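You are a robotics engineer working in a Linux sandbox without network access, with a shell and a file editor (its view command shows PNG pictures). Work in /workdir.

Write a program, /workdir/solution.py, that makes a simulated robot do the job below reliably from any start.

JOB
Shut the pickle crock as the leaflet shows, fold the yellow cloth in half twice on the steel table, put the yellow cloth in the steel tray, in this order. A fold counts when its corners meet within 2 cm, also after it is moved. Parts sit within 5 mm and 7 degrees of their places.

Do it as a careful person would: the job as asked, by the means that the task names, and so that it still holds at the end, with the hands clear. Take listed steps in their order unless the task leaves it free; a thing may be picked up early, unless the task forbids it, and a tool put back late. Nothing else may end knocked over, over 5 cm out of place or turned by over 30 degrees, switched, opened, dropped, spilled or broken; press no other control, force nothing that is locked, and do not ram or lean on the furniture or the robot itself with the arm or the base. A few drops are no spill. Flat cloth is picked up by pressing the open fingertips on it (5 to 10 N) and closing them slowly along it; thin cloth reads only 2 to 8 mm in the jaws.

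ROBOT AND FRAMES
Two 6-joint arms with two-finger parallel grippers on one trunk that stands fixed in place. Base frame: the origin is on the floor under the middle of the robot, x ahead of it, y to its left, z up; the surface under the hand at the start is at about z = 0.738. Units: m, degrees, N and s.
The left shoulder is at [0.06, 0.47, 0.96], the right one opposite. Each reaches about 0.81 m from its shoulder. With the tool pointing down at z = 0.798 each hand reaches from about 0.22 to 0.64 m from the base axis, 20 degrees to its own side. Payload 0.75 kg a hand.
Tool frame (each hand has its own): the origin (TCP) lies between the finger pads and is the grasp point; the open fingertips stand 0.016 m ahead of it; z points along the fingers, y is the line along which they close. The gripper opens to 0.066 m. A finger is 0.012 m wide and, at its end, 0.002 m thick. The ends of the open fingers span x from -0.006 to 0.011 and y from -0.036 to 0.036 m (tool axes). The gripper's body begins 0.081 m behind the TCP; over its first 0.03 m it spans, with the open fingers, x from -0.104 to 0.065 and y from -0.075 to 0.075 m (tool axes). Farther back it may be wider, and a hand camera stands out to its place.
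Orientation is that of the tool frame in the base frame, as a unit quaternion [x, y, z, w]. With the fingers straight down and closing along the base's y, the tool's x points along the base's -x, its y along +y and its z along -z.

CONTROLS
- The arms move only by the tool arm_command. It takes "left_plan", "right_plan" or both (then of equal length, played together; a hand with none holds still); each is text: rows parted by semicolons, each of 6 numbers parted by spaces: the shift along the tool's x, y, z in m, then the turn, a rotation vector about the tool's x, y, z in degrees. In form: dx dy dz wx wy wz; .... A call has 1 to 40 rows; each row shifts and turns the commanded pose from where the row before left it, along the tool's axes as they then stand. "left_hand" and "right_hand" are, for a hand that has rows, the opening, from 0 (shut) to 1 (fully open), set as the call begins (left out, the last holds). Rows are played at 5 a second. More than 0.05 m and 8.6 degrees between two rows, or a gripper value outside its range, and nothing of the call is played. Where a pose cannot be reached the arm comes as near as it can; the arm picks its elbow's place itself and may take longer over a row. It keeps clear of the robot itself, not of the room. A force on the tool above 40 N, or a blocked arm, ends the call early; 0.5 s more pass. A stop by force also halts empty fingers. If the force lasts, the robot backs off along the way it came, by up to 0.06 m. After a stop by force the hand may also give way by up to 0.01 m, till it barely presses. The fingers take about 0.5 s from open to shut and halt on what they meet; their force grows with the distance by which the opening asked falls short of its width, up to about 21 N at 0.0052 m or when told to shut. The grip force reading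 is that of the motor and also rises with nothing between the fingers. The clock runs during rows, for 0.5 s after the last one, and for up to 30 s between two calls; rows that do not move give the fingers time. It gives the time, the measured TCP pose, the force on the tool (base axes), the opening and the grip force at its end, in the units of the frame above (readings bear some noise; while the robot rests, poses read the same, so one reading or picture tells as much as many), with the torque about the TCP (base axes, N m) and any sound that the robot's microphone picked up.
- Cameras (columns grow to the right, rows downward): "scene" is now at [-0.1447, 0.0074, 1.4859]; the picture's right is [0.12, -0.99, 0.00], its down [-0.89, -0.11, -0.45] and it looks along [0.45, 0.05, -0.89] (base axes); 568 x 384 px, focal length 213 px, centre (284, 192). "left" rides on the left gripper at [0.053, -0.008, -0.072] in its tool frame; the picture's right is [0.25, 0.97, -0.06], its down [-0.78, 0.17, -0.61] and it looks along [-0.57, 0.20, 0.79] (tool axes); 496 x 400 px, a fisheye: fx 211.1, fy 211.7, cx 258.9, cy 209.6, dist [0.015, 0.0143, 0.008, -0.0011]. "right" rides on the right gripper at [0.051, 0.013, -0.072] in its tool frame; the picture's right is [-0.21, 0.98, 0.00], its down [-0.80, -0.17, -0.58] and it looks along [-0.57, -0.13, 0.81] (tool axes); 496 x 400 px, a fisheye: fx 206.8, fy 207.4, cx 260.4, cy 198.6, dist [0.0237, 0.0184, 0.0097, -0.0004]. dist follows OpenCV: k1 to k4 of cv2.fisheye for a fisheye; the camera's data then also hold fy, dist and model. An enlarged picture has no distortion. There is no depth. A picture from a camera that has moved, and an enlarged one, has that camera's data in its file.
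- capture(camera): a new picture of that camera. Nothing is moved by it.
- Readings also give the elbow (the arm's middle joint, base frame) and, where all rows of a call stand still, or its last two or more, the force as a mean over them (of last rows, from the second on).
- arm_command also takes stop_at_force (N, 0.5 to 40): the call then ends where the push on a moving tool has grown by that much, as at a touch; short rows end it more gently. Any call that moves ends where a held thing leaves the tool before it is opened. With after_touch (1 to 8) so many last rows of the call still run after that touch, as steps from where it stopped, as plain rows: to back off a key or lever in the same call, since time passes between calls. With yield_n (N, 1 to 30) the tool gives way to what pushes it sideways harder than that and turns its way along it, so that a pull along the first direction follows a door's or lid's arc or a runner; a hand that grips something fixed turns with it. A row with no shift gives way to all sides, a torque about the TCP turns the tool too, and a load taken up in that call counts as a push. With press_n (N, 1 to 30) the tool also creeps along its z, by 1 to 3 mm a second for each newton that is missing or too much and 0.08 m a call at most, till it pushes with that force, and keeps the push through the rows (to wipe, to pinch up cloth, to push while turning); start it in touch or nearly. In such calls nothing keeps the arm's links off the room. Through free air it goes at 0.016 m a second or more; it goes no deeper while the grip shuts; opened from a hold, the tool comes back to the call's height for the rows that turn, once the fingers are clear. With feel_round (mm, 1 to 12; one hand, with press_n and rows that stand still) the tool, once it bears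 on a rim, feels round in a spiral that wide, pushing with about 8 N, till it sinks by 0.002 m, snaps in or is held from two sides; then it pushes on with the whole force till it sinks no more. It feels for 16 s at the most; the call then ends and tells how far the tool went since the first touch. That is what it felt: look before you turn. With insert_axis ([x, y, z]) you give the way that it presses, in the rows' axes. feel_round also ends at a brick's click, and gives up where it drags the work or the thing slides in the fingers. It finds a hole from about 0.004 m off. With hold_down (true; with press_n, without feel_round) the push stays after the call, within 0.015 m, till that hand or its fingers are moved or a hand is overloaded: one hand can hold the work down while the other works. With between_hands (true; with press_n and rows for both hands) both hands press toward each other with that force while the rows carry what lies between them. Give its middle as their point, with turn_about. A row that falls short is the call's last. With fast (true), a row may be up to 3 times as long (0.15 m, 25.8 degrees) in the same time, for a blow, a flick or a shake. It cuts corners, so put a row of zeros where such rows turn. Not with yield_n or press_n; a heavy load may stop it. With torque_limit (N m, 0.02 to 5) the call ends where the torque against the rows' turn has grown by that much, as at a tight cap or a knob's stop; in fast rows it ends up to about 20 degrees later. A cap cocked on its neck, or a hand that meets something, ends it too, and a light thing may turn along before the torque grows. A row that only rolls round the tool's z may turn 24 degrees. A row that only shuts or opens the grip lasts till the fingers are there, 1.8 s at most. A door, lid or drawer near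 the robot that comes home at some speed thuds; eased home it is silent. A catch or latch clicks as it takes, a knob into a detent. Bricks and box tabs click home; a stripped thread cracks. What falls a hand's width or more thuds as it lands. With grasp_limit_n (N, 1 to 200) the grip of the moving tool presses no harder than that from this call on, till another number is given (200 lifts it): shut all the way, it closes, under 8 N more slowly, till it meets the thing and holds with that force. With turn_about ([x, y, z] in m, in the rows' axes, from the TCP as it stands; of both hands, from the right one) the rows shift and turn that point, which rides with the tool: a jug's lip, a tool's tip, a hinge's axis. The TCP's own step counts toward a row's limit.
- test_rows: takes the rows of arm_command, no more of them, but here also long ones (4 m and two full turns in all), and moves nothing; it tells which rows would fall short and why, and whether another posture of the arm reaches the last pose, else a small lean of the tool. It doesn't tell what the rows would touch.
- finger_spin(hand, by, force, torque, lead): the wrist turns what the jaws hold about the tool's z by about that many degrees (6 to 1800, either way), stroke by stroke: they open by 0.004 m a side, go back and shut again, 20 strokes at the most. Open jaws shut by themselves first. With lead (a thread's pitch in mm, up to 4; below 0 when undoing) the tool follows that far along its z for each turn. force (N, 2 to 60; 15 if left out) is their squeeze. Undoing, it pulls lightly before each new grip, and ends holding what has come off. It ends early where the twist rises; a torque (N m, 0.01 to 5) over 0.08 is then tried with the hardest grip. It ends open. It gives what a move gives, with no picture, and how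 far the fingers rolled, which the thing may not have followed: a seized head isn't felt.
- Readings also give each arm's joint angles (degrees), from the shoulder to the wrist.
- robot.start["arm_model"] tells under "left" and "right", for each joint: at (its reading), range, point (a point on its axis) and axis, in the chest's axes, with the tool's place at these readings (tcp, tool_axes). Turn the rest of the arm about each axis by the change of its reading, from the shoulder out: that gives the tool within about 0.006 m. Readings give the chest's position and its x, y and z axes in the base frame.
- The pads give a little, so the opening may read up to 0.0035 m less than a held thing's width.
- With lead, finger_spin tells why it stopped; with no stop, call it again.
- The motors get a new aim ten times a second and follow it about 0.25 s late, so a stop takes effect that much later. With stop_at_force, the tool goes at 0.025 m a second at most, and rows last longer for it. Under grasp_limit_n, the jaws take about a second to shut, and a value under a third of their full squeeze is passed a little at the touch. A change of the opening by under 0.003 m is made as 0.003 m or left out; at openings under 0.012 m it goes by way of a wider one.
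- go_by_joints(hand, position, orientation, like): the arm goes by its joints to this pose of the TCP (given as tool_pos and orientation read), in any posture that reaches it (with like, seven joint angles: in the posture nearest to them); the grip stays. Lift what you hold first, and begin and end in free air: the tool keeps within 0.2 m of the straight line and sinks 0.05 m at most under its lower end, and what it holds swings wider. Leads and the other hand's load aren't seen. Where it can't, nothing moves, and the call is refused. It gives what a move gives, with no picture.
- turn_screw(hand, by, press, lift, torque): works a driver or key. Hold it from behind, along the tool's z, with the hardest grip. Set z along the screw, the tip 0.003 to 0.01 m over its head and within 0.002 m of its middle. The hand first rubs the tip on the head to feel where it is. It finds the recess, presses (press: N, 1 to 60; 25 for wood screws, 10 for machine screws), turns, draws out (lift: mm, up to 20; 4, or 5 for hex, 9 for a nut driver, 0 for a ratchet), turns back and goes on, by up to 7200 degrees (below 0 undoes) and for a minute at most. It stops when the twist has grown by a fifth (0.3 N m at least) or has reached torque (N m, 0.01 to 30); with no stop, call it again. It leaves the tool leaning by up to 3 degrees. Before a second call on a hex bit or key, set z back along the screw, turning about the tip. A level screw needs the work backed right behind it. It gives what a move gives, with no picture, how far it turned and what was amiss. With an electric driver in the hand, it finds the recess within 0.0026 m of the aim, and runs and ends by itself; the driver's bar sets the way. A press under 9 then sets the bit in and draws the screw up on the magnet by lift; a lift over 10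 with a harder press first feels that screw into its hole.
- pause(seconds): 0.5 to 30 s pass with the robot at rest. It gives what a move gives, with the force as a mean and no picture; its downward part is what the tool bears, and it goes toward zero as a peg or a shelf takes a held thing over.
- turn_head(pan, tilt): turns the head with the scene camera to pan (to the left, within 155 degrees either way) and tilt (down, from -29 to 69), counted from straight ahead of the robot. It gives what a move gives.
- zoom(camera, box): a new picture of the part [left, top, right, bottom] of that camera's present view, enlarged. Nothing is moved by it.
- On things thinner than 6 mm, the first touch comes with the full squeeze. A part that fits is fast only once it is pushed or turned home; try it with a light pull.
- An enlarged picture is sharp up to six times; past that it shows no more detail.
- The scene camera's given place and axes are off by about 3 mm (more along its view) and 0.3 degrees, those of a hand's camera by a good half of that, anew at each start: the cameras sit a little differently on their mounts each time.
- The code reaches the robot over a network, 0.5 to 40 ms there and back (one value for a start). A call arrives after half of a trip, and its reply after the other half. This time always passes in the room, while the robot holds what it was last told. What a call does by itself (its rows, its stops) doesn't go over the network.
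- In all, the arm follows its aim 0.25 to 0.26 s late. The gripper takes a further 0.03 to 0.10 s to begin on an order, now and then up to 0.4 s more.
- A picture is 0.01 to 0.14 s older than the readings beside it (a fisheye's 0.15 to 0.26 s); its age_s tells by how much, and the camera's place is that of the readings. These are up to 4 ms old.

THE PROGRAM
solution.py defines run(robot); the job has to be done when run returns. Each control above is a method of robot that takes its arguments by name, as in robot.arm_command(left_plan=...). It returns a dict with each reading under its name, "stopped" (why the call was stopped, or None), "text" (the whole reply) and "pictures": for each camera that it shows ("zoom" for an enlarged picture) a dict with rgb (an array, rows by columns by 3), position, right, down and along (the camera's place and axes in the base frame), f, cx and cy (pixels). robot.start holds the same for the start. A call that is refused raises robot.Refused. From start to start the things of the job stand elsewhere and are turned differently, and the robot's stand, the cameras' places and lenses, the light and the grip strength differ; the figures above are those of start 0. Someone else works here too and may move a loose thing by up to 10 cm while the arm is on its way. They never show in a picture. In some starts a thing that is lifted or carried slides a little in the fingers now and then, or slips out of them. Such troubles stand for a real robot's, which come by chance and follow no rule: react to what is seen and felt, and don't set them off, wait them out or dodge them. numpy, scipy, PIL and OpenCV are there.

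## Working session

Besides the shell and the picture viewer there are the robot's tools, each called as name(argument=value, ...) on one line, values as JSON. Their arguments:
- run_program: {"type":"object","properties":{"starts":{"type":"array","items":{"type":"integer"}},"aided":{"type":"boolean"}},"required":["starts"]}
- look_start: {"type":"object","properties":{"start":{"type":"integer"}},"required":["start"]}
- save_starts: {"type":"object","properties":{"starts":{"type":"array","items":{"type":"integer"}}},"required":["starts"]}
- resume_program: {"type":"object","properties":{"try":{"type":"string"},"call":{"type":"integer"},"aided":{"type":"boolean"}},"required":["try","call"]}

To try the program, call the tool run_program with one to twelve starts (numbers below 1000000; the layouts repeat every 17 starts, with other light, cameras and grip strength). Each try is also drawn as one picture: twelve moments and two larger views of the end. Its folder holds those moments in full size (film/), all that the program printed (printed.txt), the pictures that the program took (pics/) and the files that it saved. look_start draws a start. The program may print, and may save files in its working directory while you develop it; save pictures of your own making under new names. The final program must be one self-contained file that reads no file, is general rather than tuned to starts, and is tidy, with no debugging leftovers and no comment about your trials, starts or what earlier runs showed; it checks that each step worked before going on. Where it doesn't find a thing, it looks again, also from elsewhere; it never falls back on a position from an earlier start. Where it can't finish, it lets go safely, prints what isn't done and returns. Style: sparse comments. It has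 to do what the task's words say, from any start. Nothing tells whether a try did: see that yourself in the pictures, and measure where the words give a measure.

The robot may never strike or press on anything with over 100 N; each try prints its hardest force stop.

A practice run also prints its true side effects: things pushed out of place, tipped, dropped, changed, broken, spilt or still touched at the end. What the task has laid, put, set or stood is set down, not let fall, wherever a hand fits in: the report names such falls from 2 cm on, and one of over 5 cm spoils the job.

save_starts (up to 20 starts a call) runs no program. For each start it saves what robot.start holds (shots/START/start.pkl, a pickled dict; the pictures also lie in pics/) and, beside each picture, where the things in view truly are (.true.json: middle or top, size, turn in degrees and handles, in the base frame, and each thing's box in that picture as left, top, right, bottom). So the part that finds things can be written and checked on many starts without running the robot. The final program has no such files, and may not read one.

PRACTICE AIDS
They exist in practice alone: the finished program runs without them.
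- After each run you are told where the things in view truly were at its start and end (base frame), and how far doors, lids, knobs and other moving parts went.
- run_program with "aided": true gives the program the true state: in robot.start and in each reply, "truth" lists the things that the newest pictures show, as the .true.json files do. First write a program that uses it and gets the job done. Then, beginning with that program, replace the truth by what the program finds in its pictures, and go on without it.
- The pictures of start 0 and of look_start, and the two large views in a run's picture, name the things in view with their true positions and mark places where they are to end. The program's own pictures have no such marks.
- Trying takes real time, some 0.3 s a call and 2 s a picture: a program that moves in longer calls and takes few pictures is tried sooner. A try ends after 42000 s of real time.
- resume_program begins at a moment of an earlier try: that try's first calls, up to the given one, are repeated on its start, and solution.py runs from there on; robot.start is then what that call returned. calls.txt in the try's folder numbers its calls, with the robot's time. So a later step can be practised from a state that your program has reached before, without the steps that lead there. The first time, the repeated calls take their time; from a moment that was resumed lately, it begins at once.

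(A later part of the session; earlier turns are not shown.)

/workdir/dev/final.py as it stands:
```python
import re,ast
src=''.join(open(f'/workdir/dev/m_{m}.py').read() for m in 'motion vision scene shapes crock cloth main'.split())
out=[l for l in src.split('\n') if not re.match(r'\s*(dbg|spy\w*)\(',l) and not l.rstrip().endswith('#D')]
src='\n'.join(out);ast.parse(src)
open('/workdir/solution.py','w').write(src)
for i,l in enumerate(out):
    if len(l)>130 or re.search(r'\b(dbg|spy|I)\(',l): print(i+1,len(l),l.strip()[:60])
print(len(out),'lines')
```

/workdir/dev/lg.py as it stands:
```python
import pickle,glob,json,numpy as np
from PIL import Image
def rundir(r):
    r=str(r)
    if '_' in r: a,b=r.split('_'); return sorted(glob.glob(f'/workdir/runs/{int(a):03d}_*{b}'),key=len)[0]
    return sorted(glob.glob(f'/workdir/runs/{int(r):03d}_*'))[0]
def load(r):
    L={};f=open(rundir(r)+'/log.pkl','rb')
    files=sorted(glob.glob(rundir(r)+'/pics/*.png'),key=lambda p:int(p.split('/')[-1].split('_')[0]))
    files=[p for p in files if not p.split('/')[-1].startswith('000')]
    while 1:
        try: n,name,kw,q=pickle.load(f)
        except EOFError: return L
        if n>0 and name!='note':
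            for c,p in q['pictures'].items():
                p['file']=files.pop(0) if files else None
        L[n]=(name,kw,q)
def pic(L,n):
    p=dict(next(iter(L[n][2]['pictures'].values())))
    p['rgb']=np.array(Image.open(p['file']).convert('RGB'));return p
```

```bash
cd /workdir/dev && cat x.py; echo ----; cat rec.py; echo ----; cat d4; echo ----; cat r32.py; echo ---; cat st.py; ls /workdir | head -30
```

```text
import traceback
class X:
    def __init__(s,robot):
        _G['x']=s;s.r=_Rec(robot)
        if robot.start['clock']>5:
            import pickle,base64;q=s.r.start
            s.sid,(V,cal),aims,q['arm_model'],T=pickle.loads(base64.b64decode(_STATES))[q['clock']]
            s.r.T={t['name']:t for t in T}
            q['pictures']={c:s.r.capture(camera=c)['pictures'][c] for c in ('scene',)+HANDS};s.B=Bench(s.r);vars(s.B).update(V)
            for a,c,(p,R) in zip(s.B.body.arms,cal,aims): a.calibration=c;a.trim();a.aim=p,Rot.from_quat(R)
        else: s.sid=_sid(robot);s.B=Bench(s.r);s.B.survey()
        s.var=s.sid//17;s.b=s.B.body;s.z=s.B.table;s.c=Cloth(s.B)
        s.off=s.B.board-s.r.T['crock work board']['centre']-[0,0,.004]
    def corners(s): return np.array(s.r.T['yellow cloth']['own_corners'])+s.off
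    def look(s):
        s.B.eyes.zoom(np.array(s.r.T['yellow cloth']['centre'])+[0,0,.02],.3);return s.corners()
    def miss(s,tag,pairs,*a):
        C=s.corners();dbg(tag,*[((C[i]-C[j])[:2]*1000).round().astype(int) for i,j in pairs],(C[:,2]*1000-s.z*1000).astype(int),s.r.T['yellow cloth']['lies_open'],'max',I(length(level(C-C[:,None])).max()),I(length(C-C[:,None]).max()),*a)
def spy_miss(tag,*a): _G['x'].miss(tag,[(3,0),(2,0),(1,0)],*a)
def spy(tag,*a):
    x=_G['x'];W=np.array([q.width*1000 for q in x.b.arms]);C=x.look()
    if tag=='corners': dbg(tag,*[I(c-C[np.argmin(length(C-c)+3*(C[:,2]-x.z))])[:2] for c in a[0]])
    else: dbg(tag,I(C[0]-[0,0,x.z]),*I(C[[3,2,1]]-level(C[0])-[0,0,x.z]),*a)
def run(robot):
    try: main(X(robot))
    except Exception as e: dbg(" < ".join(f"{f.name}:{f.lineno}" for f in traceback.extract_tb(e.__traceback__)[::-1]),repr(e)[:150])
def I(v): return (np.array(v)*1000).round().astype(int)

def _true(name,near):
    x=_G['x'];c=[t for t in x.r.last.get('truth') or [] if t['name']==name] or [x.r.T[name]]
    return min(c,key=lambda t:length(t['centre']+x.off-near))
def spy_thing(tag,th,share,*a):
    t=_true(th.shape.name,th.foot);dbg(tag,th.shape.name[-4:],I(th.at(th.shape.height/2)-t['centre']-_G['x'].off),'tilt',np.degrees(th.axis[:2]),t['tilt'],round(share,2),*a)
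def spy_grasp(th,e): dbg('grasp',I(e))
def spy_over(h,e):
    x=_G['x'];a=x.b.left;x.B.eyes.capture('left');t=_true(h.shape.name,a.pos);c=_true('pickle crock',a.pos)
    dbg('over',I(e),'true',I(np.subtract(t['centre'],c['centre'])-[0,0,.0495+h.shape.height/2]),t['tilt'])

def spy2(tag,*a):
    x=_G['x'];C=x.look();l,r=x.b.arms;u=unit(level(r.rot.apply([0,1,0])));u*=np.sign(u[0]);A=np.array([u,np.cross(UP,u),UP]).T;T=tips_of(l)
    if tag in('lifted','drawn'): dbg(tag,'sp',I(length(T-tips_of(r))),*I((C[[2,1]]-T)@A),np.array([l.width,r.width])*1000)
    else: o=at_height(C[0],x.z);dbg(tag,round(np.degrees(heading(u))),'T',I((T-o)@A),*I((C[[3,2,1]]-o)@A),*a)
    return length(C[2]-C[1])<.022 and C[2,2]-x.z>.02
----

np.set_printoptions(precision=1,suppress=True,linewidth=220)
class _Rec:
    def __init__(s, robot):
        s._r = robot; s.start = robot.start; s.Refused = robot.Refused; s.n = 0; s.T = {}; _G['r'] = s
        s.f = open('log.pkl', 'wb'); s._dump('start', {}, robot.start)
    def _dump(s, name, kw, r):
        import pickle
        q = dict(r); q['pictures'] = {c: {k: v for k, v in p.items() if k != 'rgb'} for c, p in r.get('pictures', {}).items()}
        pickle.dump((s.n, name, kw, q), s.f); s.f.flush(); s.last = r
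        for t in r.get('truth') or []: s.T[t['name']] = t
    def __getattr__(s, name):
        def call(**kw):
            r = getattr(s._r, name)(**kw)
            s.n += 1; s._dump(name, kw, r)
            if r.get('stopped') or 'out of reach' in r.get('text', ''): dbg('STOP', r.get('stopped') or [l for l in r['text'].split('\n') if 'reach' in l])
            return r
        return call
_G = {}
_DBG = open('dbg.txt', 'w')
def dbg(*a):
    print(_G['r'].n, *a, file=_DBG, flush=True)
----
#!/usr/bin/env python
import sys,re,glob
for d in sorted(glob.glob(f'/workdir/runs/{sys.argv[1]}_*'),key=lambda d:int(d.split('start')[-1])):
    out=[];seen=0;s=int(d.split('start')[-1])
    for l in open(d+'/dbg.txt'):
        n,tag,*r=re.sub(r'\[ +','[',l).replace(' ]',']').split();r=' '.join(r);k=re.findall(r'\[.*?\]',r)
        if tag=='CROCK': out=[];continue
        if tag in('trim','flap'): seen=1
        if tag=='pinch' and seen==1: out.append(k[0])
        if tag=='jam': out.append('J'+r)
        if tag=='flap': out.append('flap')
        if tag=='over' and 'true' not in r: out.append('T'+k[0]);seen=2
        if tag in('FOLD2','TRAY'): out.append(f'|{n} '+' '.join(k[:3])+' z'+k[3].split()[2]+' ='+r.split('max')[1].split()[1]);seen=0
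        if tag=='SETBACK' or '<' in r: out.append('!'+r[-45:])
    print(s,'L%d'%(s%17),*out)
----
def main(x):
    c=x.c;c.folds=1;b=x.b;l=b.left;arms=b.arms
    toward=unit(level(l.rot.apply([0,1,0])));toward*=np.sign(toward[0]);tip=at_height(tips_of(l),x.z)
    opening=.049;aims={a:a.aim for a in arms}
    def rep(t): x.B.eyes.zoom(tips_of(l)+[0,.005,.008],.042,l);spy_miss(t,l.width)
    shutting, parting = np.linspace(opening, 0, int(opening / 0.005)), np.linspace(0, opening, 4)
    for again in range(2):
        if again:
            for w in parting: b.stroke(aims,[w],[((opening-w)/2-JOINT_PLAY*(w>0))*toward],2);rep('part')
        for k,w in enumerate(shutting):
            b.stroke(aims,[w],[((opening-w)/2+JOINT_PLAY)*toward])
            if again and k in(1,2,3,4,5,6,8): rep('shut')
        if not again: rep('first')
        b.ease_up(aims);rep('up');aims={l:aims[l]}
    b.ease_up(arms)
    c.carry(tip,toward,(0.033,0.055,0));spy2('lifted')
    c.fold_second(.025);c.view();spy_miss('FOLD2')
---
# st.py RUN start:call ...  -> states.py (bench state + commanded poses) for resumed runs
import sys,base64,os
from lg import *
G={'dbg':lambda *a:0,'I':lambda *a:0}
exec(''.join(open(f'm_{m}.py').read() for m in 'motion vision scene'.split()),G)
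from scipy.spatial.transform import Rotation as Rot
class Replay:
    def __init__(s,L,d):
        s.L=L;s.n=0;s.start=L[0][2]
        for c,p in s.start['pictures'].items(): p['rgb']=np.array(Image.open(f'/workdir/shots/{d}/pics/000_{c}.png').convert('RGB'))
    def __getattr__(s,name):
        def call(**kw):
            s.n+=1;assert s.L[s.n][0]==name,(s.n,name);q=s.L[s.n][2]
            for p in q['pictures'].values(): p['rgb']=np.array(Image.open(p['file']).convert('RGB'))
            return q
        return call
S={}
for a in sys.argv[2:]:
    st,ns=a.split(':');r=f'{sys.argv[1]}_start{st}';L=load(r);cf=f'/tmp/st_{r}.pkl'
    if not os.path.exists(cf):
        B=G['Bench'](Replay(L,st));B.survey()
        pickle.dump(({k:v for k,v in vars(B).items() if k not in('body','eyes','head_poses')},[a.calibration for a in B.body.arms]),open(cf,'wb'))
    ns=list(map(int,ns.split(',')));rd=lambda q,h:(np.array(q[h+'_tool_pos']),Rot.from_quat(q[h+'_orientation']))
    aim={h:rd(L[0][2],h) for h in('left','right')}
    for n in range(1,max(ns)+1):
        name,kw,q=L[n]
        for h in aim:
            if h+'_plan' in kw and name=='arm_command':
                for row in kw[h+'_plan'].split(';'):
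                    v=np.array(row.split(),float);p,R=aim[h];aim[h]=p+R.apply(v[:3]),R*Rot.from_rotvec(v[3:],degrees=True)
                if q['stopped'] or f'{h} hand out of reach' in q['text']: aim[h]=rd(q,h)
        if n in ns:
            assert name=='arm_command',(a,n,name,[k for k in range(n-6,n+6) if L[k][0]=='arm_command'])
            S[q['clock']]=(int(st),pickle.load(open(cf,'rb')),[(p,R.as_quat()) for p,R in aim.values()],L[0][2]['arm_model'],L[0][2]['truth'])
open('states.py','w').write('_STATES=%r\n'%base64.b64encode(pickle.dumps(S)))
__pycache__
dev
pics
runs
shots
solution.py
start0
v
```

```bash
cd /workdir/dev && python final.py && grep -c -E "truth|dbg|spy" ../solution.py; cp ../solution.py old/clean_108.py
```

```text
1427 lines
0
```

run_program(starts=[100,101,102,103,104,105,106,107,108,109,110,111])

```text
start 100: the program ran to its end; ended at 561 s after 366 calls; force stops 0; side effects: none; picture: runs/108_start100/film.png
truly, at the start (base frame, m): wooden disc middle [0.378, 0.405, 0.765], turned -88.0 degrees; stone ring middle [0.437, 0.264, 0.753], turned -109.0 degrees; stone ring middle [0.518, 0.269, 0.753], turned -73.0 degrees; crock lid middle [0.302, 0.3, 0.765], turned -88.0 degrees; yellow cloth middle [0.397, 0.006, 0.737], its own corners [[0.24, 0.195, 0.737], [0.259, -0.201, 0.741], [0.556, -0.184, 0.737], [0.535, 0.213, 0.738]], 100% lying open; steel table top [0.572, 0.021, 0.736], turned -88.0 degrees; cloth tray top [0.423, -0.313, 0.74], turned -85.0 degrees; pickle crock middle [0.506, 0.396, 0.794], turned -88.0 degrees; crock work board middle [0.404, 0.35, 0.74], turned -88.0 degrees; steel tray middle [0.423, -0.313, 0.747], turned -85.0 degrees
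truly, at the end (base frame, m): wooden disc middle [0.507, 0.395, 0.819], turned -86.0 degrees; stone ring middle [0.507, 0.397, 0.813], turned -175.0 degrees; stone ring middle [0.508, 0.395, 0.83], turned -141.0 degrees; crock lid middle [0.505, 0.397, 0.857], turned -61.0 degrees; yellow cloth middle [0.432, -0.249, 0.753], its own corners [[0.43, -0.079, 0.741], [0.508, -0.244, 0.741], [0.5, -0.248, 0.744], [0.43, -0.08, 0.738]], 26% lying open; steel table top [0.572, 0.021, 0.736], turned -88.0 degrees; cloth tray top [0.423, -0.313, 0.74], turned -85.0 degrees; pickle crock middle [0.506, 0.396, 0.794], turned -88.0 degrees; crock work board middle [0.404, 0.35, 0.74], turned -88.0 degrees; steel tray middle [0.423, -0.313, 0.747], turned -85.0 degrees
Trying again: the stone ring has moved
Trying again: stopped in row 7 (left hand): the held thing left the tool; the commanded pose is now the measured one
Trying again: the cloth's edge is not where it was
Trying again: the cloth's edge is not where it was
Stopped: the cloth's edge is not where it was. Not done: put the yellow cloth in the steel tray.

start 101: the program ran to its end; ended at 633 s after 414 calls; force stops 0; side effects: none; picture: runs/108_start101/film.png
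truly, at the start (base frame, m): wooden disc middle [0.464, 0.429, 0.771], turned -78.0 degrees; stone ring middle [0.56, 0.26, 0.759], turned -91.0 degrees; stone ring middle [0.733, 0.344, 0.751], turned -164.0 degrees; crock lid middle [0.418, 0.288, 0.771], turned -91.0 degrees; yellow cloth middle [0.513, -0.01, 0.743], its own corners [[0.376, 0.194, 0.743], [0.355, -0.202, 0.747], [0.653, -0.215, 0.743], [0.67, 0.183, 0.744]], 100% lying open; steel table top [0.671, -0.006, 0.743], turned -91.0 degrees; cloth tray top [0.503, -0.324, 0.747], turned -89.0 degrees; crock work board middle [0.523, 0.333, 0.747], turned -91.0 degrees; pickle crock middle [0.627, 0.373, 0.8], turned -91.0 degrees; steel tray middle [0.503, -0.324, 0.754], turned -89.0 degrees
truly, at the end (base frame, m): wooden disc middle [0.618, 0.373, 0.825], turned -82.0 degrees; stone ring middle [0.618, 0.372, 0.819], turned -122.0 degrees; crock lid middle [0.618, 0.374, 0.863], turned -75.0 degrees; yellow cloth middle [0.51, -0.339, 0.752], its own corners [[0.603, -0.266, 0.749], [0.604, -0.269, 0.754], [0.598, -0.266, 0.756], [0.602, -0.268, 0.747]], 22% lying open; steel table top [0.671, -0.006, 0.743], turned -91.0 degrees; cloth tray top [0.503, -0.324, 0.747], turned -89.0 degrees; steel tray middle [0.503, -0.324, 0.754], turned -89.0 degrees; crock work board middle [0.523, 0.333, 0.747], turned -91.0 degrees; pickle crock middle [0.618, 0.373, 0.8], turned -90.0 degrees
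truly, parts that move: door lever turns from 0 (shut) to 40 (open) degrees: -0 at the start, -0 to -0 on the way, -0 at the end
Trying again: the hand cannot get at the stone ring
Trying again: the stone ring has moved

start 102: the program ran to its end; ended at 192 s after 129 calls; force stops 0; side effects: crock weight1 is still touched; picture: runs/108_start102/film.png
truly, at the start (base frame, m): wooden disc middle [0.398, 0.345, 0.767], turned -89.0 degrees; stone ring middle [0.528, 0.217, 0.755], turned -78.0 degrees; stone ring middle [0.599, 0.233, 0.752], turned -84.0 degrees; crock lid middle [0.32, 0.242, 0.767], turned -89.0 degrees; yellow cloth middle [0.428, -0.04, 0.739], its own corners [[0.29, 0.163, 0.739], [0.27, -0.233, 0.743], [0.568, -0.244, 0.739], [0.584, 0.153, 0.739]], 100% lying open; steel table top [0.585, -0.041, 0.738], turned -89.0 degrees; cloth tray top [0.464, -0.397, 0.742], turned -103.0 degrees; crock work board middle [0.423, 0.291, 0.742], turned -89.0 degrees; pickle crock middle [0.525, 0.335, 0.796], turned -89.0 degrees
truly, at the end (base frame, m): wooden disc middle [0.525, 0.335, 0.821], turned -84.0 degrees; stone ring middle [0.525, 0.335, 0.815], turned -158.0 degrees; stone ring middle [0.317, 0.58, 1.011], turned -113.0 degrees; crock lid middle [0.32, 0.242, 0.767], turned -89.0 degrees; yellow cloth middle [0.428, -0.04, 0.739], its own corners [[0.29, 0.163, 0.739], [0.27, -0.233, 0.743], [0.568, -0.244, 0.739], [0.584, 0.153, 0.739]], 100% lying open; steel table top [0.585, -0.041, 0.738], turned -89.0 degrees; cloth tray top [0.464, -0.397, 0.742], turned -103.0 degrees; steel tray middle [0.464, -0.397, 0.749], turned -103.0 degrees; pickle crock middle [0.525, 0.335, 0.796], turned -89.0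 degrees; crock work board middle [0.423, 0.291, 0.742], turned -89.0 degrees
Trying again: the stone ring has moved
Trying again: there is no free spot on the board
Trying again: there is no free spot on the board
Trying again: there is no free spot on the board
Trying again: there is no free spot on the board
Trying again: there is no free spot on the board
Trying again: there is no free spot on the board
Stopped: there is no free spot on the board. Not done: shut the pickle crock, fold the yellow cloth, put the yellow cloth in the steel tray.
The hands may not be clear: there is no free spot on the board.

start 103: the program ran to its end; ended at 627 s after 412 calls; force stops 0; side effects: none; picture: runs/108_start103/film.png
truly, at the start (base frame, m): wooden disc middle [0.422, 0.33, 0.776], turned -90.0 degrees; stone ring middle [0.445, 0.195, 0.764], turned -114.0 degrees; stone ring middle [0.554, 0.188, 0.764], turned -104.0 degrees; crock lid middle [0.342, 0.228, 0.776], turned -90.0 degrees; yellow cloth middle [0.468, -0.052, 0.749], its own corners [[0.306, 0.135, 0.748], [0.509, -0.113, 0.749], [0.602, -0.261, 0.748], [0.603, 0.138, 0.749]], 84% lying open; steel table top [0.6, -0.061, 0.747], turned -90.0 degrees; cloth tray top [0.442, -0.417, 0.751], turned -91.0 degrees; crock work board middle [0.446, 0.274, 0.751], turned -90.0 degrees; pickle crock middle [0.549, 0.316, 0.805], turned -90.0 degrees; steel tray middle [0.442, -0.417, 0.758], turned -91.0 degrees
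truly, at the end (base frame, m): wooden disc middle [0.549, 0.315, 0.83], turned -86.0 degrees; stone ring middle [0.549, 0.315, 0.824], turned -96.0 degrees; stone ring middle [0.551, 0.316, 0.841], turned 177.0 degrees; crock lid middle [0.55, 0.316, 0.868], turned -66.0 degrees; yellow cloth middle [0.453, -0.424, 0.757], its own corners [[0.549, -0.357, 0.754], [0.55, -0.36, 0.756], [0.547, -0.363, 0.764], [0.549, -0.358, 0.752]], 24% lying open; steel table top [0.6, -0.061, 0.747], turned -90.0 degrees; cloth tray top [0.442, -0.417, 0.751], turned -91.0 degrees; steel tray middle [0.442, -0.417, 0.758], turned -91.0 degrees; pickle crock middle [0.549, 0.316, 0.805], turned -90.0 degrees; crock work board middle [0.446, 0.274, 0.751], turned -90.0 degrees
Trying again: the fingers have taken both layers
Trying again: the fingers have taken both layers

start 104: the program ran to its end; ended at 685 s after 434 calls; force stops 0; side effects: none; picture: runs/108_start104/film.png
truly, at the start (base frame, m): wooden disc middle [0.351, 0.365, 0.764], turned -114.0 degrees; stone ring middle [0.422, 0.167, 0.752], turned -15.0 degrees; stone ring middle [0.685, 0.167, 0.744], turned 126.0 degrees; crock lid middle [0.323, 0.223, 0.764], turned -92.0 degrees; yellow cloth middle [0.417, -0.063, 0.739], its own corners [[0.287, 0.134, 0.737], [0.271, -0.264, 0.74], [0.393, -0.135, 0.738], [0.582, 0.124, 0.737]], 87% lying open; steel table top [0.57, -0.075, 0.736], turned -92.0 degrees; cloth tray top [0.421, -0.4, 0.74], turned -85.0 degrees; crock work board middle [0.429, 0.266, 0.74], turned -92.0 degrees; steel tray middle [0.421, -0.4, 0.747], turned -85.0 degrees; pickle crock leaflet middle [0.705, -0.128, 0.869], turned -88.0 degrees; pickle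 crock middle [0.533, 0.303, 0.793], turned -92.0 degrees
truly, at the end (base frame, m): wooden disc middle [0.532, 0.303, 0.818], turned -114.0 degrees; stone ring middle [0.532, 0.303, 0.812], turned 4.0 degrees; stone ring middle [0.533, 0.303, 0.829], turned 122.0 degrees; crock lid middle [0.532, 0.303, 0.856], turned -68.0 degrees; yellow cloth middle [0.436, -0.403, 0.746], its own corners [[0.513, -0.317, 0.742], [0.52, -0.315, 0.745], [0.513, -0.324, 0.748], [0.514, -0.318, 0.741]], 23% lying open; steel table top [0.57, -0.075, 0.736], turned -92.0 degrees; cloth tray top [0.421, -0.4, 0.74], turned -85.0 degrees; steel tray middle [0.421, -0.4, 0.747], turned -85.0 degrees; pickle crock middle [0.533, 0.303, 0.793], turned -92.0 degrees; crock work board middle [0.429, 0.266, 0.74], turned -92.0 degrees
truly, parts that move: light switch rocker turns from -7 (shut) to 7 (open) degrees: 7 at the start, 7 to 7 on the way, 7 at the end
Trying again: the fingers have missed the cloth
Trying again: the fingers have missed the cloth

start 105: the program ran to its end; ended at 576 s after 390 calls; force stops 0; side effects: none; picture: runs/108_start105/film.png
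truly, at the start (base frame, m): wooden disc middle [0.399, 0.475, 0.763], turned 176.0 degrees; stone ring middle [0.506, 0.306, 0.751], turned -91.0 degrees; stone ring middle [0.57, 0.29, 0.751], turned -165.0 degrees; crock lid middle [0.355, 0.323, 0.763], turned -85.0 degrees; yellow cloth middle [0.515, 0.042, 0.735], its own corners [[0.351, 0.224, 0.735], [0.387, -0.171, 0.739], [0.683, -0.141, 0.735], [0.644, 0.254, 0.736]], 100% lying open; steel table top [0.637, 0.058, 0.735], turned -85.0 degrees; cloth tray top [0.548, -0.275, 0.739], turned -81.0 degrees; crock work board middle [0.454, 0.379, 0.739], turned -85.0 degrees; pickle crock middle [0.553, 0.429, 0.792], turned -85.0 degrees
truly, at the end (base frame, m): wooden disc middle [0.555, 0.43, 0.817], turned 171.0 degrees; stone ring middle [0.555, 0.431, 0.811], turned -120.0 degrees; stone ring middle [0.556, 0.43, 0.828], turned -120.0 degrees; crock lid middle [0.554, 0.429, 0.855], turned -63.0 degrees; yellow cloth middle [0.545, -0.281, 0.744], its own corners [[0.63, -0.198, 0.741], [0.624, -0.194, 0.748], [0.618, -0.195, 0.75], [0.631, -0.199, 0.739]], 24% lying open; steel table top [0.637, 0.058, 0.735], turned -85.0 degrees; cloth tray top [0.548, -0.275, 0.739], turned -81.0 degrees; pickle crock middle [0.553, 0.429, 0.792], turned -85.0 degrees; crock work board middle [0.454, 0.379, 0.739], turned -85.0 degrees

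start 106: the program ran to its end; ended at 655 s after 418 calls; force stops 0; side effects: none; picture: runs/108_start106/film.png
truly, at the start (base frame, m): wooden disc middle [0.449, 0.383, 0.765], turned -85.0 degrees; stone ring middle [0.465, 0.249, 0.753], turned 122.0 degrees; stone ring middle [0.652, 0.248, 0.751], turned 105.0 degrees; crock lid middle [0.379, 0.274, 0.765], turned -85.0 degrees; yellow cloth middle [0.555, -0.011, 0.737], its own corners [[0.394, 0.175, 0.737], [0.422, -0.221, 0.741], [0.719, -0.196, 0.737], [0.687, 0.2, 0.737]], 100% lying open; steel table top [0.664, 0.012, 0.736], turned -85.0 degrees; cloth tray top [0.581, -0.352, 0.74], turned -100.0 degrees; pickle crock middle [0.576, 0.382, 0.794], turned -85.0 degrees; crock work board middle [0.478, 0.33, 0.74], turned -85.0 degrees
truly, at the end (base frame, m): wooden disc middle [0.578, 0.382, 0.819], turned -81.0 degrees; stone ring middle [0.578, 0.382, 0.813], turned 126.0 degrees; stone ring middle [0.578, 0.382, 0.83], turned 48.0 degrees; crock lid middle [0.576, 0.383, 0.857], turned -91.0 degrees; yellow cloth middle [0.57, -0.366, 0.746], its own corners [[0.681, -0.323, 0.743], [0.676, -0.321, 0.749], [0.672, -0.318, 0.753], [0.683, -0.328, 0.741]], 24% lying open; steel table top [0.664, 0.012, 0.736], turned -85.0 degrees; cloth tray top [0.581, -0.352, 0.74], turned -100.0 degrees; pickle crock middle [0.576, 0.382, 0.794], turned -85.0 degrees; crock work board middle [0.478, 0.33, 0.74], turned -85.0 degrees; steel tray middle [0.581, -0.352, 0.747], turned -100.0 degrees

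start 107: the program ran to its end; ended at 507 s after 330 calls; force stops 0; side effects: none; picture: runs/108_start107/film.png
truly, at the start (base frame, m): wooden disc middle [0.353, 0.369, 0.775], turned -75.0 degrees; stone ring middle [0.469, 0.216, 0.763], turned -86.0 degrees; stone ring middle [0.568, 0.213, 0.763], turned -21.0 degrees; crock lid middle [0.326, 0.231, 0.775], turned -86.0 degrees; yellow cloth middle [0.465, -0.062, 0.747], its own corners [[0.312, 0.13, 0.747], [0.324, -0.267, 0.751], [0.622, -0.254, 0.747], [0.606, 0.143, 0.748]], 100% lying open; steel table top [0.605, -0.038, 0.746], turned -86.0 degrees; cloth tray top [0.459, -0.4, 0.75], turned -92.0 degrees; crock work board middle [0.426, 0.285, 0.75], turned -86.0 degrees; pickle crock middle [0.526, 0.334, 0.804], turned -86.0 degrees; steel tray middle [0.459, -0.4, 0.757], turned -92.0 degrees; pickle crock leaflet middle [0.733, -0.114, 0.879], turned -83.0 degrees
truly, at the end (base frame, m): wooden disc middle [0.527, 0.335, 0.829], turned -75.0 degrees; stone ring middle [0.527, 0.336, 0.823], turned -127.0 degrees; stone ring middle [0.527, 0.335, 0.84], turned -121.0 degrees; crock lid middle [0.528, 0.335, 0.867], turned -61.0 degrees; yellow cloth middle [0.468, -0.41, 0.757], its own corners [[0.556, -0.332, 0.753], [0.558, -0.331, 0.76], [0.553, -0.34, 0.763], [0.557, -0.333, 0.751]], 24% lying open; steel table top [0.605, -0.038, 0.746], turned -86.0 degrees; cloth tray top [0.459, -0.4, 0.75], turned -92.0 degrees; steel tray middle [0.459, -0.4, 0.757], turned -92.0 degrees; pickle crock middle [0.526, 0.334, 0.804], turned -86.0 degrees; crock work board middle [0.426, 0.285, 0.75], turned -86.0 degrees

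start 108: the program ran to its end; ended at 534 s after 352 calls; force stops 0; side effects: none; picture: runs/108_start108/film.png
truly, at the start (base frame, m): wooden disc middle [0.354, 0.387, 0.771], turned -78.0 degrees; stone ring middle [0.524, 0.215, 0.76], turned -93.0 degrees; stone ring middle [0.597, 0.224, 0.76], turned -164.0 degrees; crock lid middle [0.369, 0.231, 0.772], turned -84.0 degrees; yellow cloth middle [0.543, -0.055, 0.744], its own corners [[0.38, 0.129, 0.744], [0.412, -0.267, 0.748], [0.709, -0.239, 0.744], [0.676, 0.15, 0.744]], 100% lying open; steel table top [0.655, -0.031, 0.743], turned -84.0 degrees; cloth tray top [0.577, -0.367, 0.747], turned -89.0 degrees; crock work board middle [0.468, 0.287, 0.747], turned -84.0 degrees; pickle crock middle [0.566, 0.339, 0.801], turned -84.0 degrees
truly, at the end (base frame, m): wooden disc middle [0.567, 0.34, 0.826], turned -76.0 degrees; stone ring middle [0.567, 0.34, 0.82], turned -106.0 degrees; stone ring middle [0.568, 0.341, 0.837], turned 119.0 degrees; crock lid middle [0.567, 0.339, 0.864], turned -61.0 degrees; yellow cloth middle [0.57, -0.369, 0.754], its own corners [[0.674, -0.31, 0.751], [0.663, -0.3, 0.76], [0.656, -0.305, 0.762], [0.669, -0.3, 0.749]], 24% lying open; steel table top [0.655, -0.031, 0.743], turned -84.0 degrees; cloth tray top [0.577, -0.367, 0.747], turned -89.0 degrees; pickle crock middle [0.566, 0.339, 0.801], turned -85.0 degrees; crock work board middle [0.468, 0.287, 0.747], turned -84.0 degrees; steel tray middle [0.577, -0.367, 0.754], turned -89.0 degrees
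Trying again: the stone ring has moved

start 109: the program ran to its end; ended at 541 s after 346 calls; force stops 0; side effects: none; picture: runs/108_start109/film.png
truly, at the start (base frame, m): wooden disc middle [0.34, 0.374, 0.763], turned -16.0 degrees; stone ring middle [0.484, 0.213, 0.751], turned -84.0 degrees; stone ring middle [0.571, 0.192, 0.751], turned -179.0 degrees; crock lid middle [0.357, 0.229, 0.763], turned -85.0 degrees; yellow cloth middle [0.496, -0.047, 0.736], its own corners [[0.332, 0.136, 0.736], [0.366, -0.259, 0.739], [0.663, -0.23, 0.736], [0.626, 0.166, 0.736]], 100% lying open; steel table top [0.641, -0.035, 0.735], turned -85.0 degrees; cloth tray top [0.502, -0.39, 0.739], turned -77.0 degrees; crock work board middle [0.456, 0.285, 0.739], turned -85.0 degrees; steel tray middle [0.502, -0.39, 0.746], turned -77.0 degrees; pickle crock middle [0.555, 0.336, 0.792], turned -85.0 degrees
truly, at the end (base frame, m): wooden disc middle [0.557, 0.336, 0.817], turned -12.0 degrees; stone ring middle [0.557, 0.336, 0.811], turned -7.0 degrees; stone ring middle [0.558, 0.336, 0.828], turned -150.0 degrees; crock lid middle [0.556, 0.335, 0.855], turned -61.0 degrees; yellow cloth middle [0.513, -0.394, 0.746], its own corners [[0.589, -0.306, 0.741], [0.586, -0.302, 0.752], [0.579, -0.301, 0.753], [0.591, -0.308, 0.74]], 25% lying open; steel table top [0.641, -0.035, 0.735], turned -85.0 degrees; cloth tray top [0.502, -0.39, 0.739], turned -77.0 degrees; steel tray middle [0.502, -0.39, 0.746], turned -77.0 degrees; pickle crock middle [0.555, 0.336, 0.792], turned -85.0 degrees; crock work board middle [0.456, 0.285, 0.739], turned -85.0 degrees

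start 110: the program ran to its end; ended at 641 s after 400 calls; force stops 0; side effects: none; picture: runs/108_start110/film.png
truly, at the start (base frame, m): wooden disc middle [0.459, 0.389, 0.765], turned -90.0 degrees; stone ring middle [0.471, 0.257, 0.752], turned 86.0 degrees; stone ring middle [0.642, 0.259, 0.752], turned 176.0 degrees; crock lid middle [0.379, 0.287, 0.764], turned -90.0 degrees; yellow cloth middle [0.495, -0.011, 0.737], its own corners [[0.352, 0.189, 0.737], [0.342, -0.207, 0.74], [0.64, -0.211, 0.737], [0.647, 0.186, 0.737]], 100% lying open; steel table top [0.638, -0.001, 0.736], turned -90.0 degrees; cloth tray top [0.502, -0.33, 0.74], turned -88.0 degrees; pickle crock middle [0.586, 0.376, 0.793], turned -90.0 degrees; crock work board middle [0.483, 0.334, 0.74], turned -90.0 degrees
truly, at the end (base frame, m): wooden disc middle [0.587, 0.376, 0.818], turned -20.0 degrees; stone ring middle [0.587, 0.376, 0.812], turned 100.0 degrees; stone ring middle [0.587, 0.375, 0.829], turned 114.0 degrees; crock lid middle [0.586, 0.375, 0.856], turned -65.0 degrees; yellow cloth middle [0.511, -0.337, 0.746], its own corners [[0.598, -0.259, 0.742], [0.606, -0.263, 0.747], [0.597, -0.271, 0.751], [0.598, -0.263, 0.741]], 24% lying open; steel table top [0.638, -0.001, 0.736], turned -90.0 degrees; cloth tray top [0.502, -0.33, 0.74], turned -88.0 degrees; crock work board middle [0.483, 0.334, 0.74], turned -90.0 degrees; steel tray middle [0.502, -0.33, 0.747], turned -88.0 degrees; pickle crock middle [0.586, 0.376, 0.793], turned -90.0 degrees
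Trying again: the wooden disc has moved
Trying again: stopped in row 5 (left hand): the held thing left the tool; the commanded pose is now the measured one
Trying again: stopped in row 5 (left hand): the held thing left the tool; the commanded pose is now the measured one

start 111: the program ran to its end; ended at 583 s after 361 calls; force stops 0; side effects: none; picture: runs/108_start111/film.png
truly, at the start (base frame, m): wooden disc middle [0.426, 0.297, 0.767], turned -110.0 degrees; stone ring middle [0.441, 0.129, 0.755], turned -9.0 degrees; stone ring middle [0.627, 0.124, 0.751], turned 57.0 degrees; crock lid middle [0.338, 0.17, 0.767], turned -95.0 degrees; yellow cloth middle [0.425, -0.126, 0.739], its own corners [[0.296, 0.083, 0.739], [0.258, -0.312, 0.743], [0.555, -0.337, 0.739], [0.59, 0.059, 0.74]], 100% lying open; steel table top [0.569, -0.141, 0.738], turned -95.0 degrees; cloth tray top [0.423, -0.456, 0.742], turned -94.0 degrees; crock work board middle [0.446, 0.207, 0.742], turned -95.0 degrees; pickle crock middle [0.552, 0.239, 0.796], turned -95.0 degrees
truly, at the end (base frame, m): wooden disc middle [0.544, 0.239, 0.821], turned -105.0 degrees; stone ring middle [0.545, 0.239, 0.832], turned 36.0 degrees; crock lid middle [0.545, 0.239, 0.859], turned -74.0 degrees; yellow cloth middle [0.43, -0.462, 0.748], its own corners [[0.527, -0.396, 0.745], [0.532, -0.399, 0.753], [0.524, -0.401, 0.752], [0.526, -0.397, 0.743]], 23% lying open; steel table top [0.569, -0.141, 0.738], turned -95.0 degrees; cloth tray top [0.423, -0.456, 0.742], turned -94.0 degrees; steel tray middle [0.423, -0.456, 0.749], turned -94.0 degrees
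Trying again: the hand cannot get at the stone ring
```

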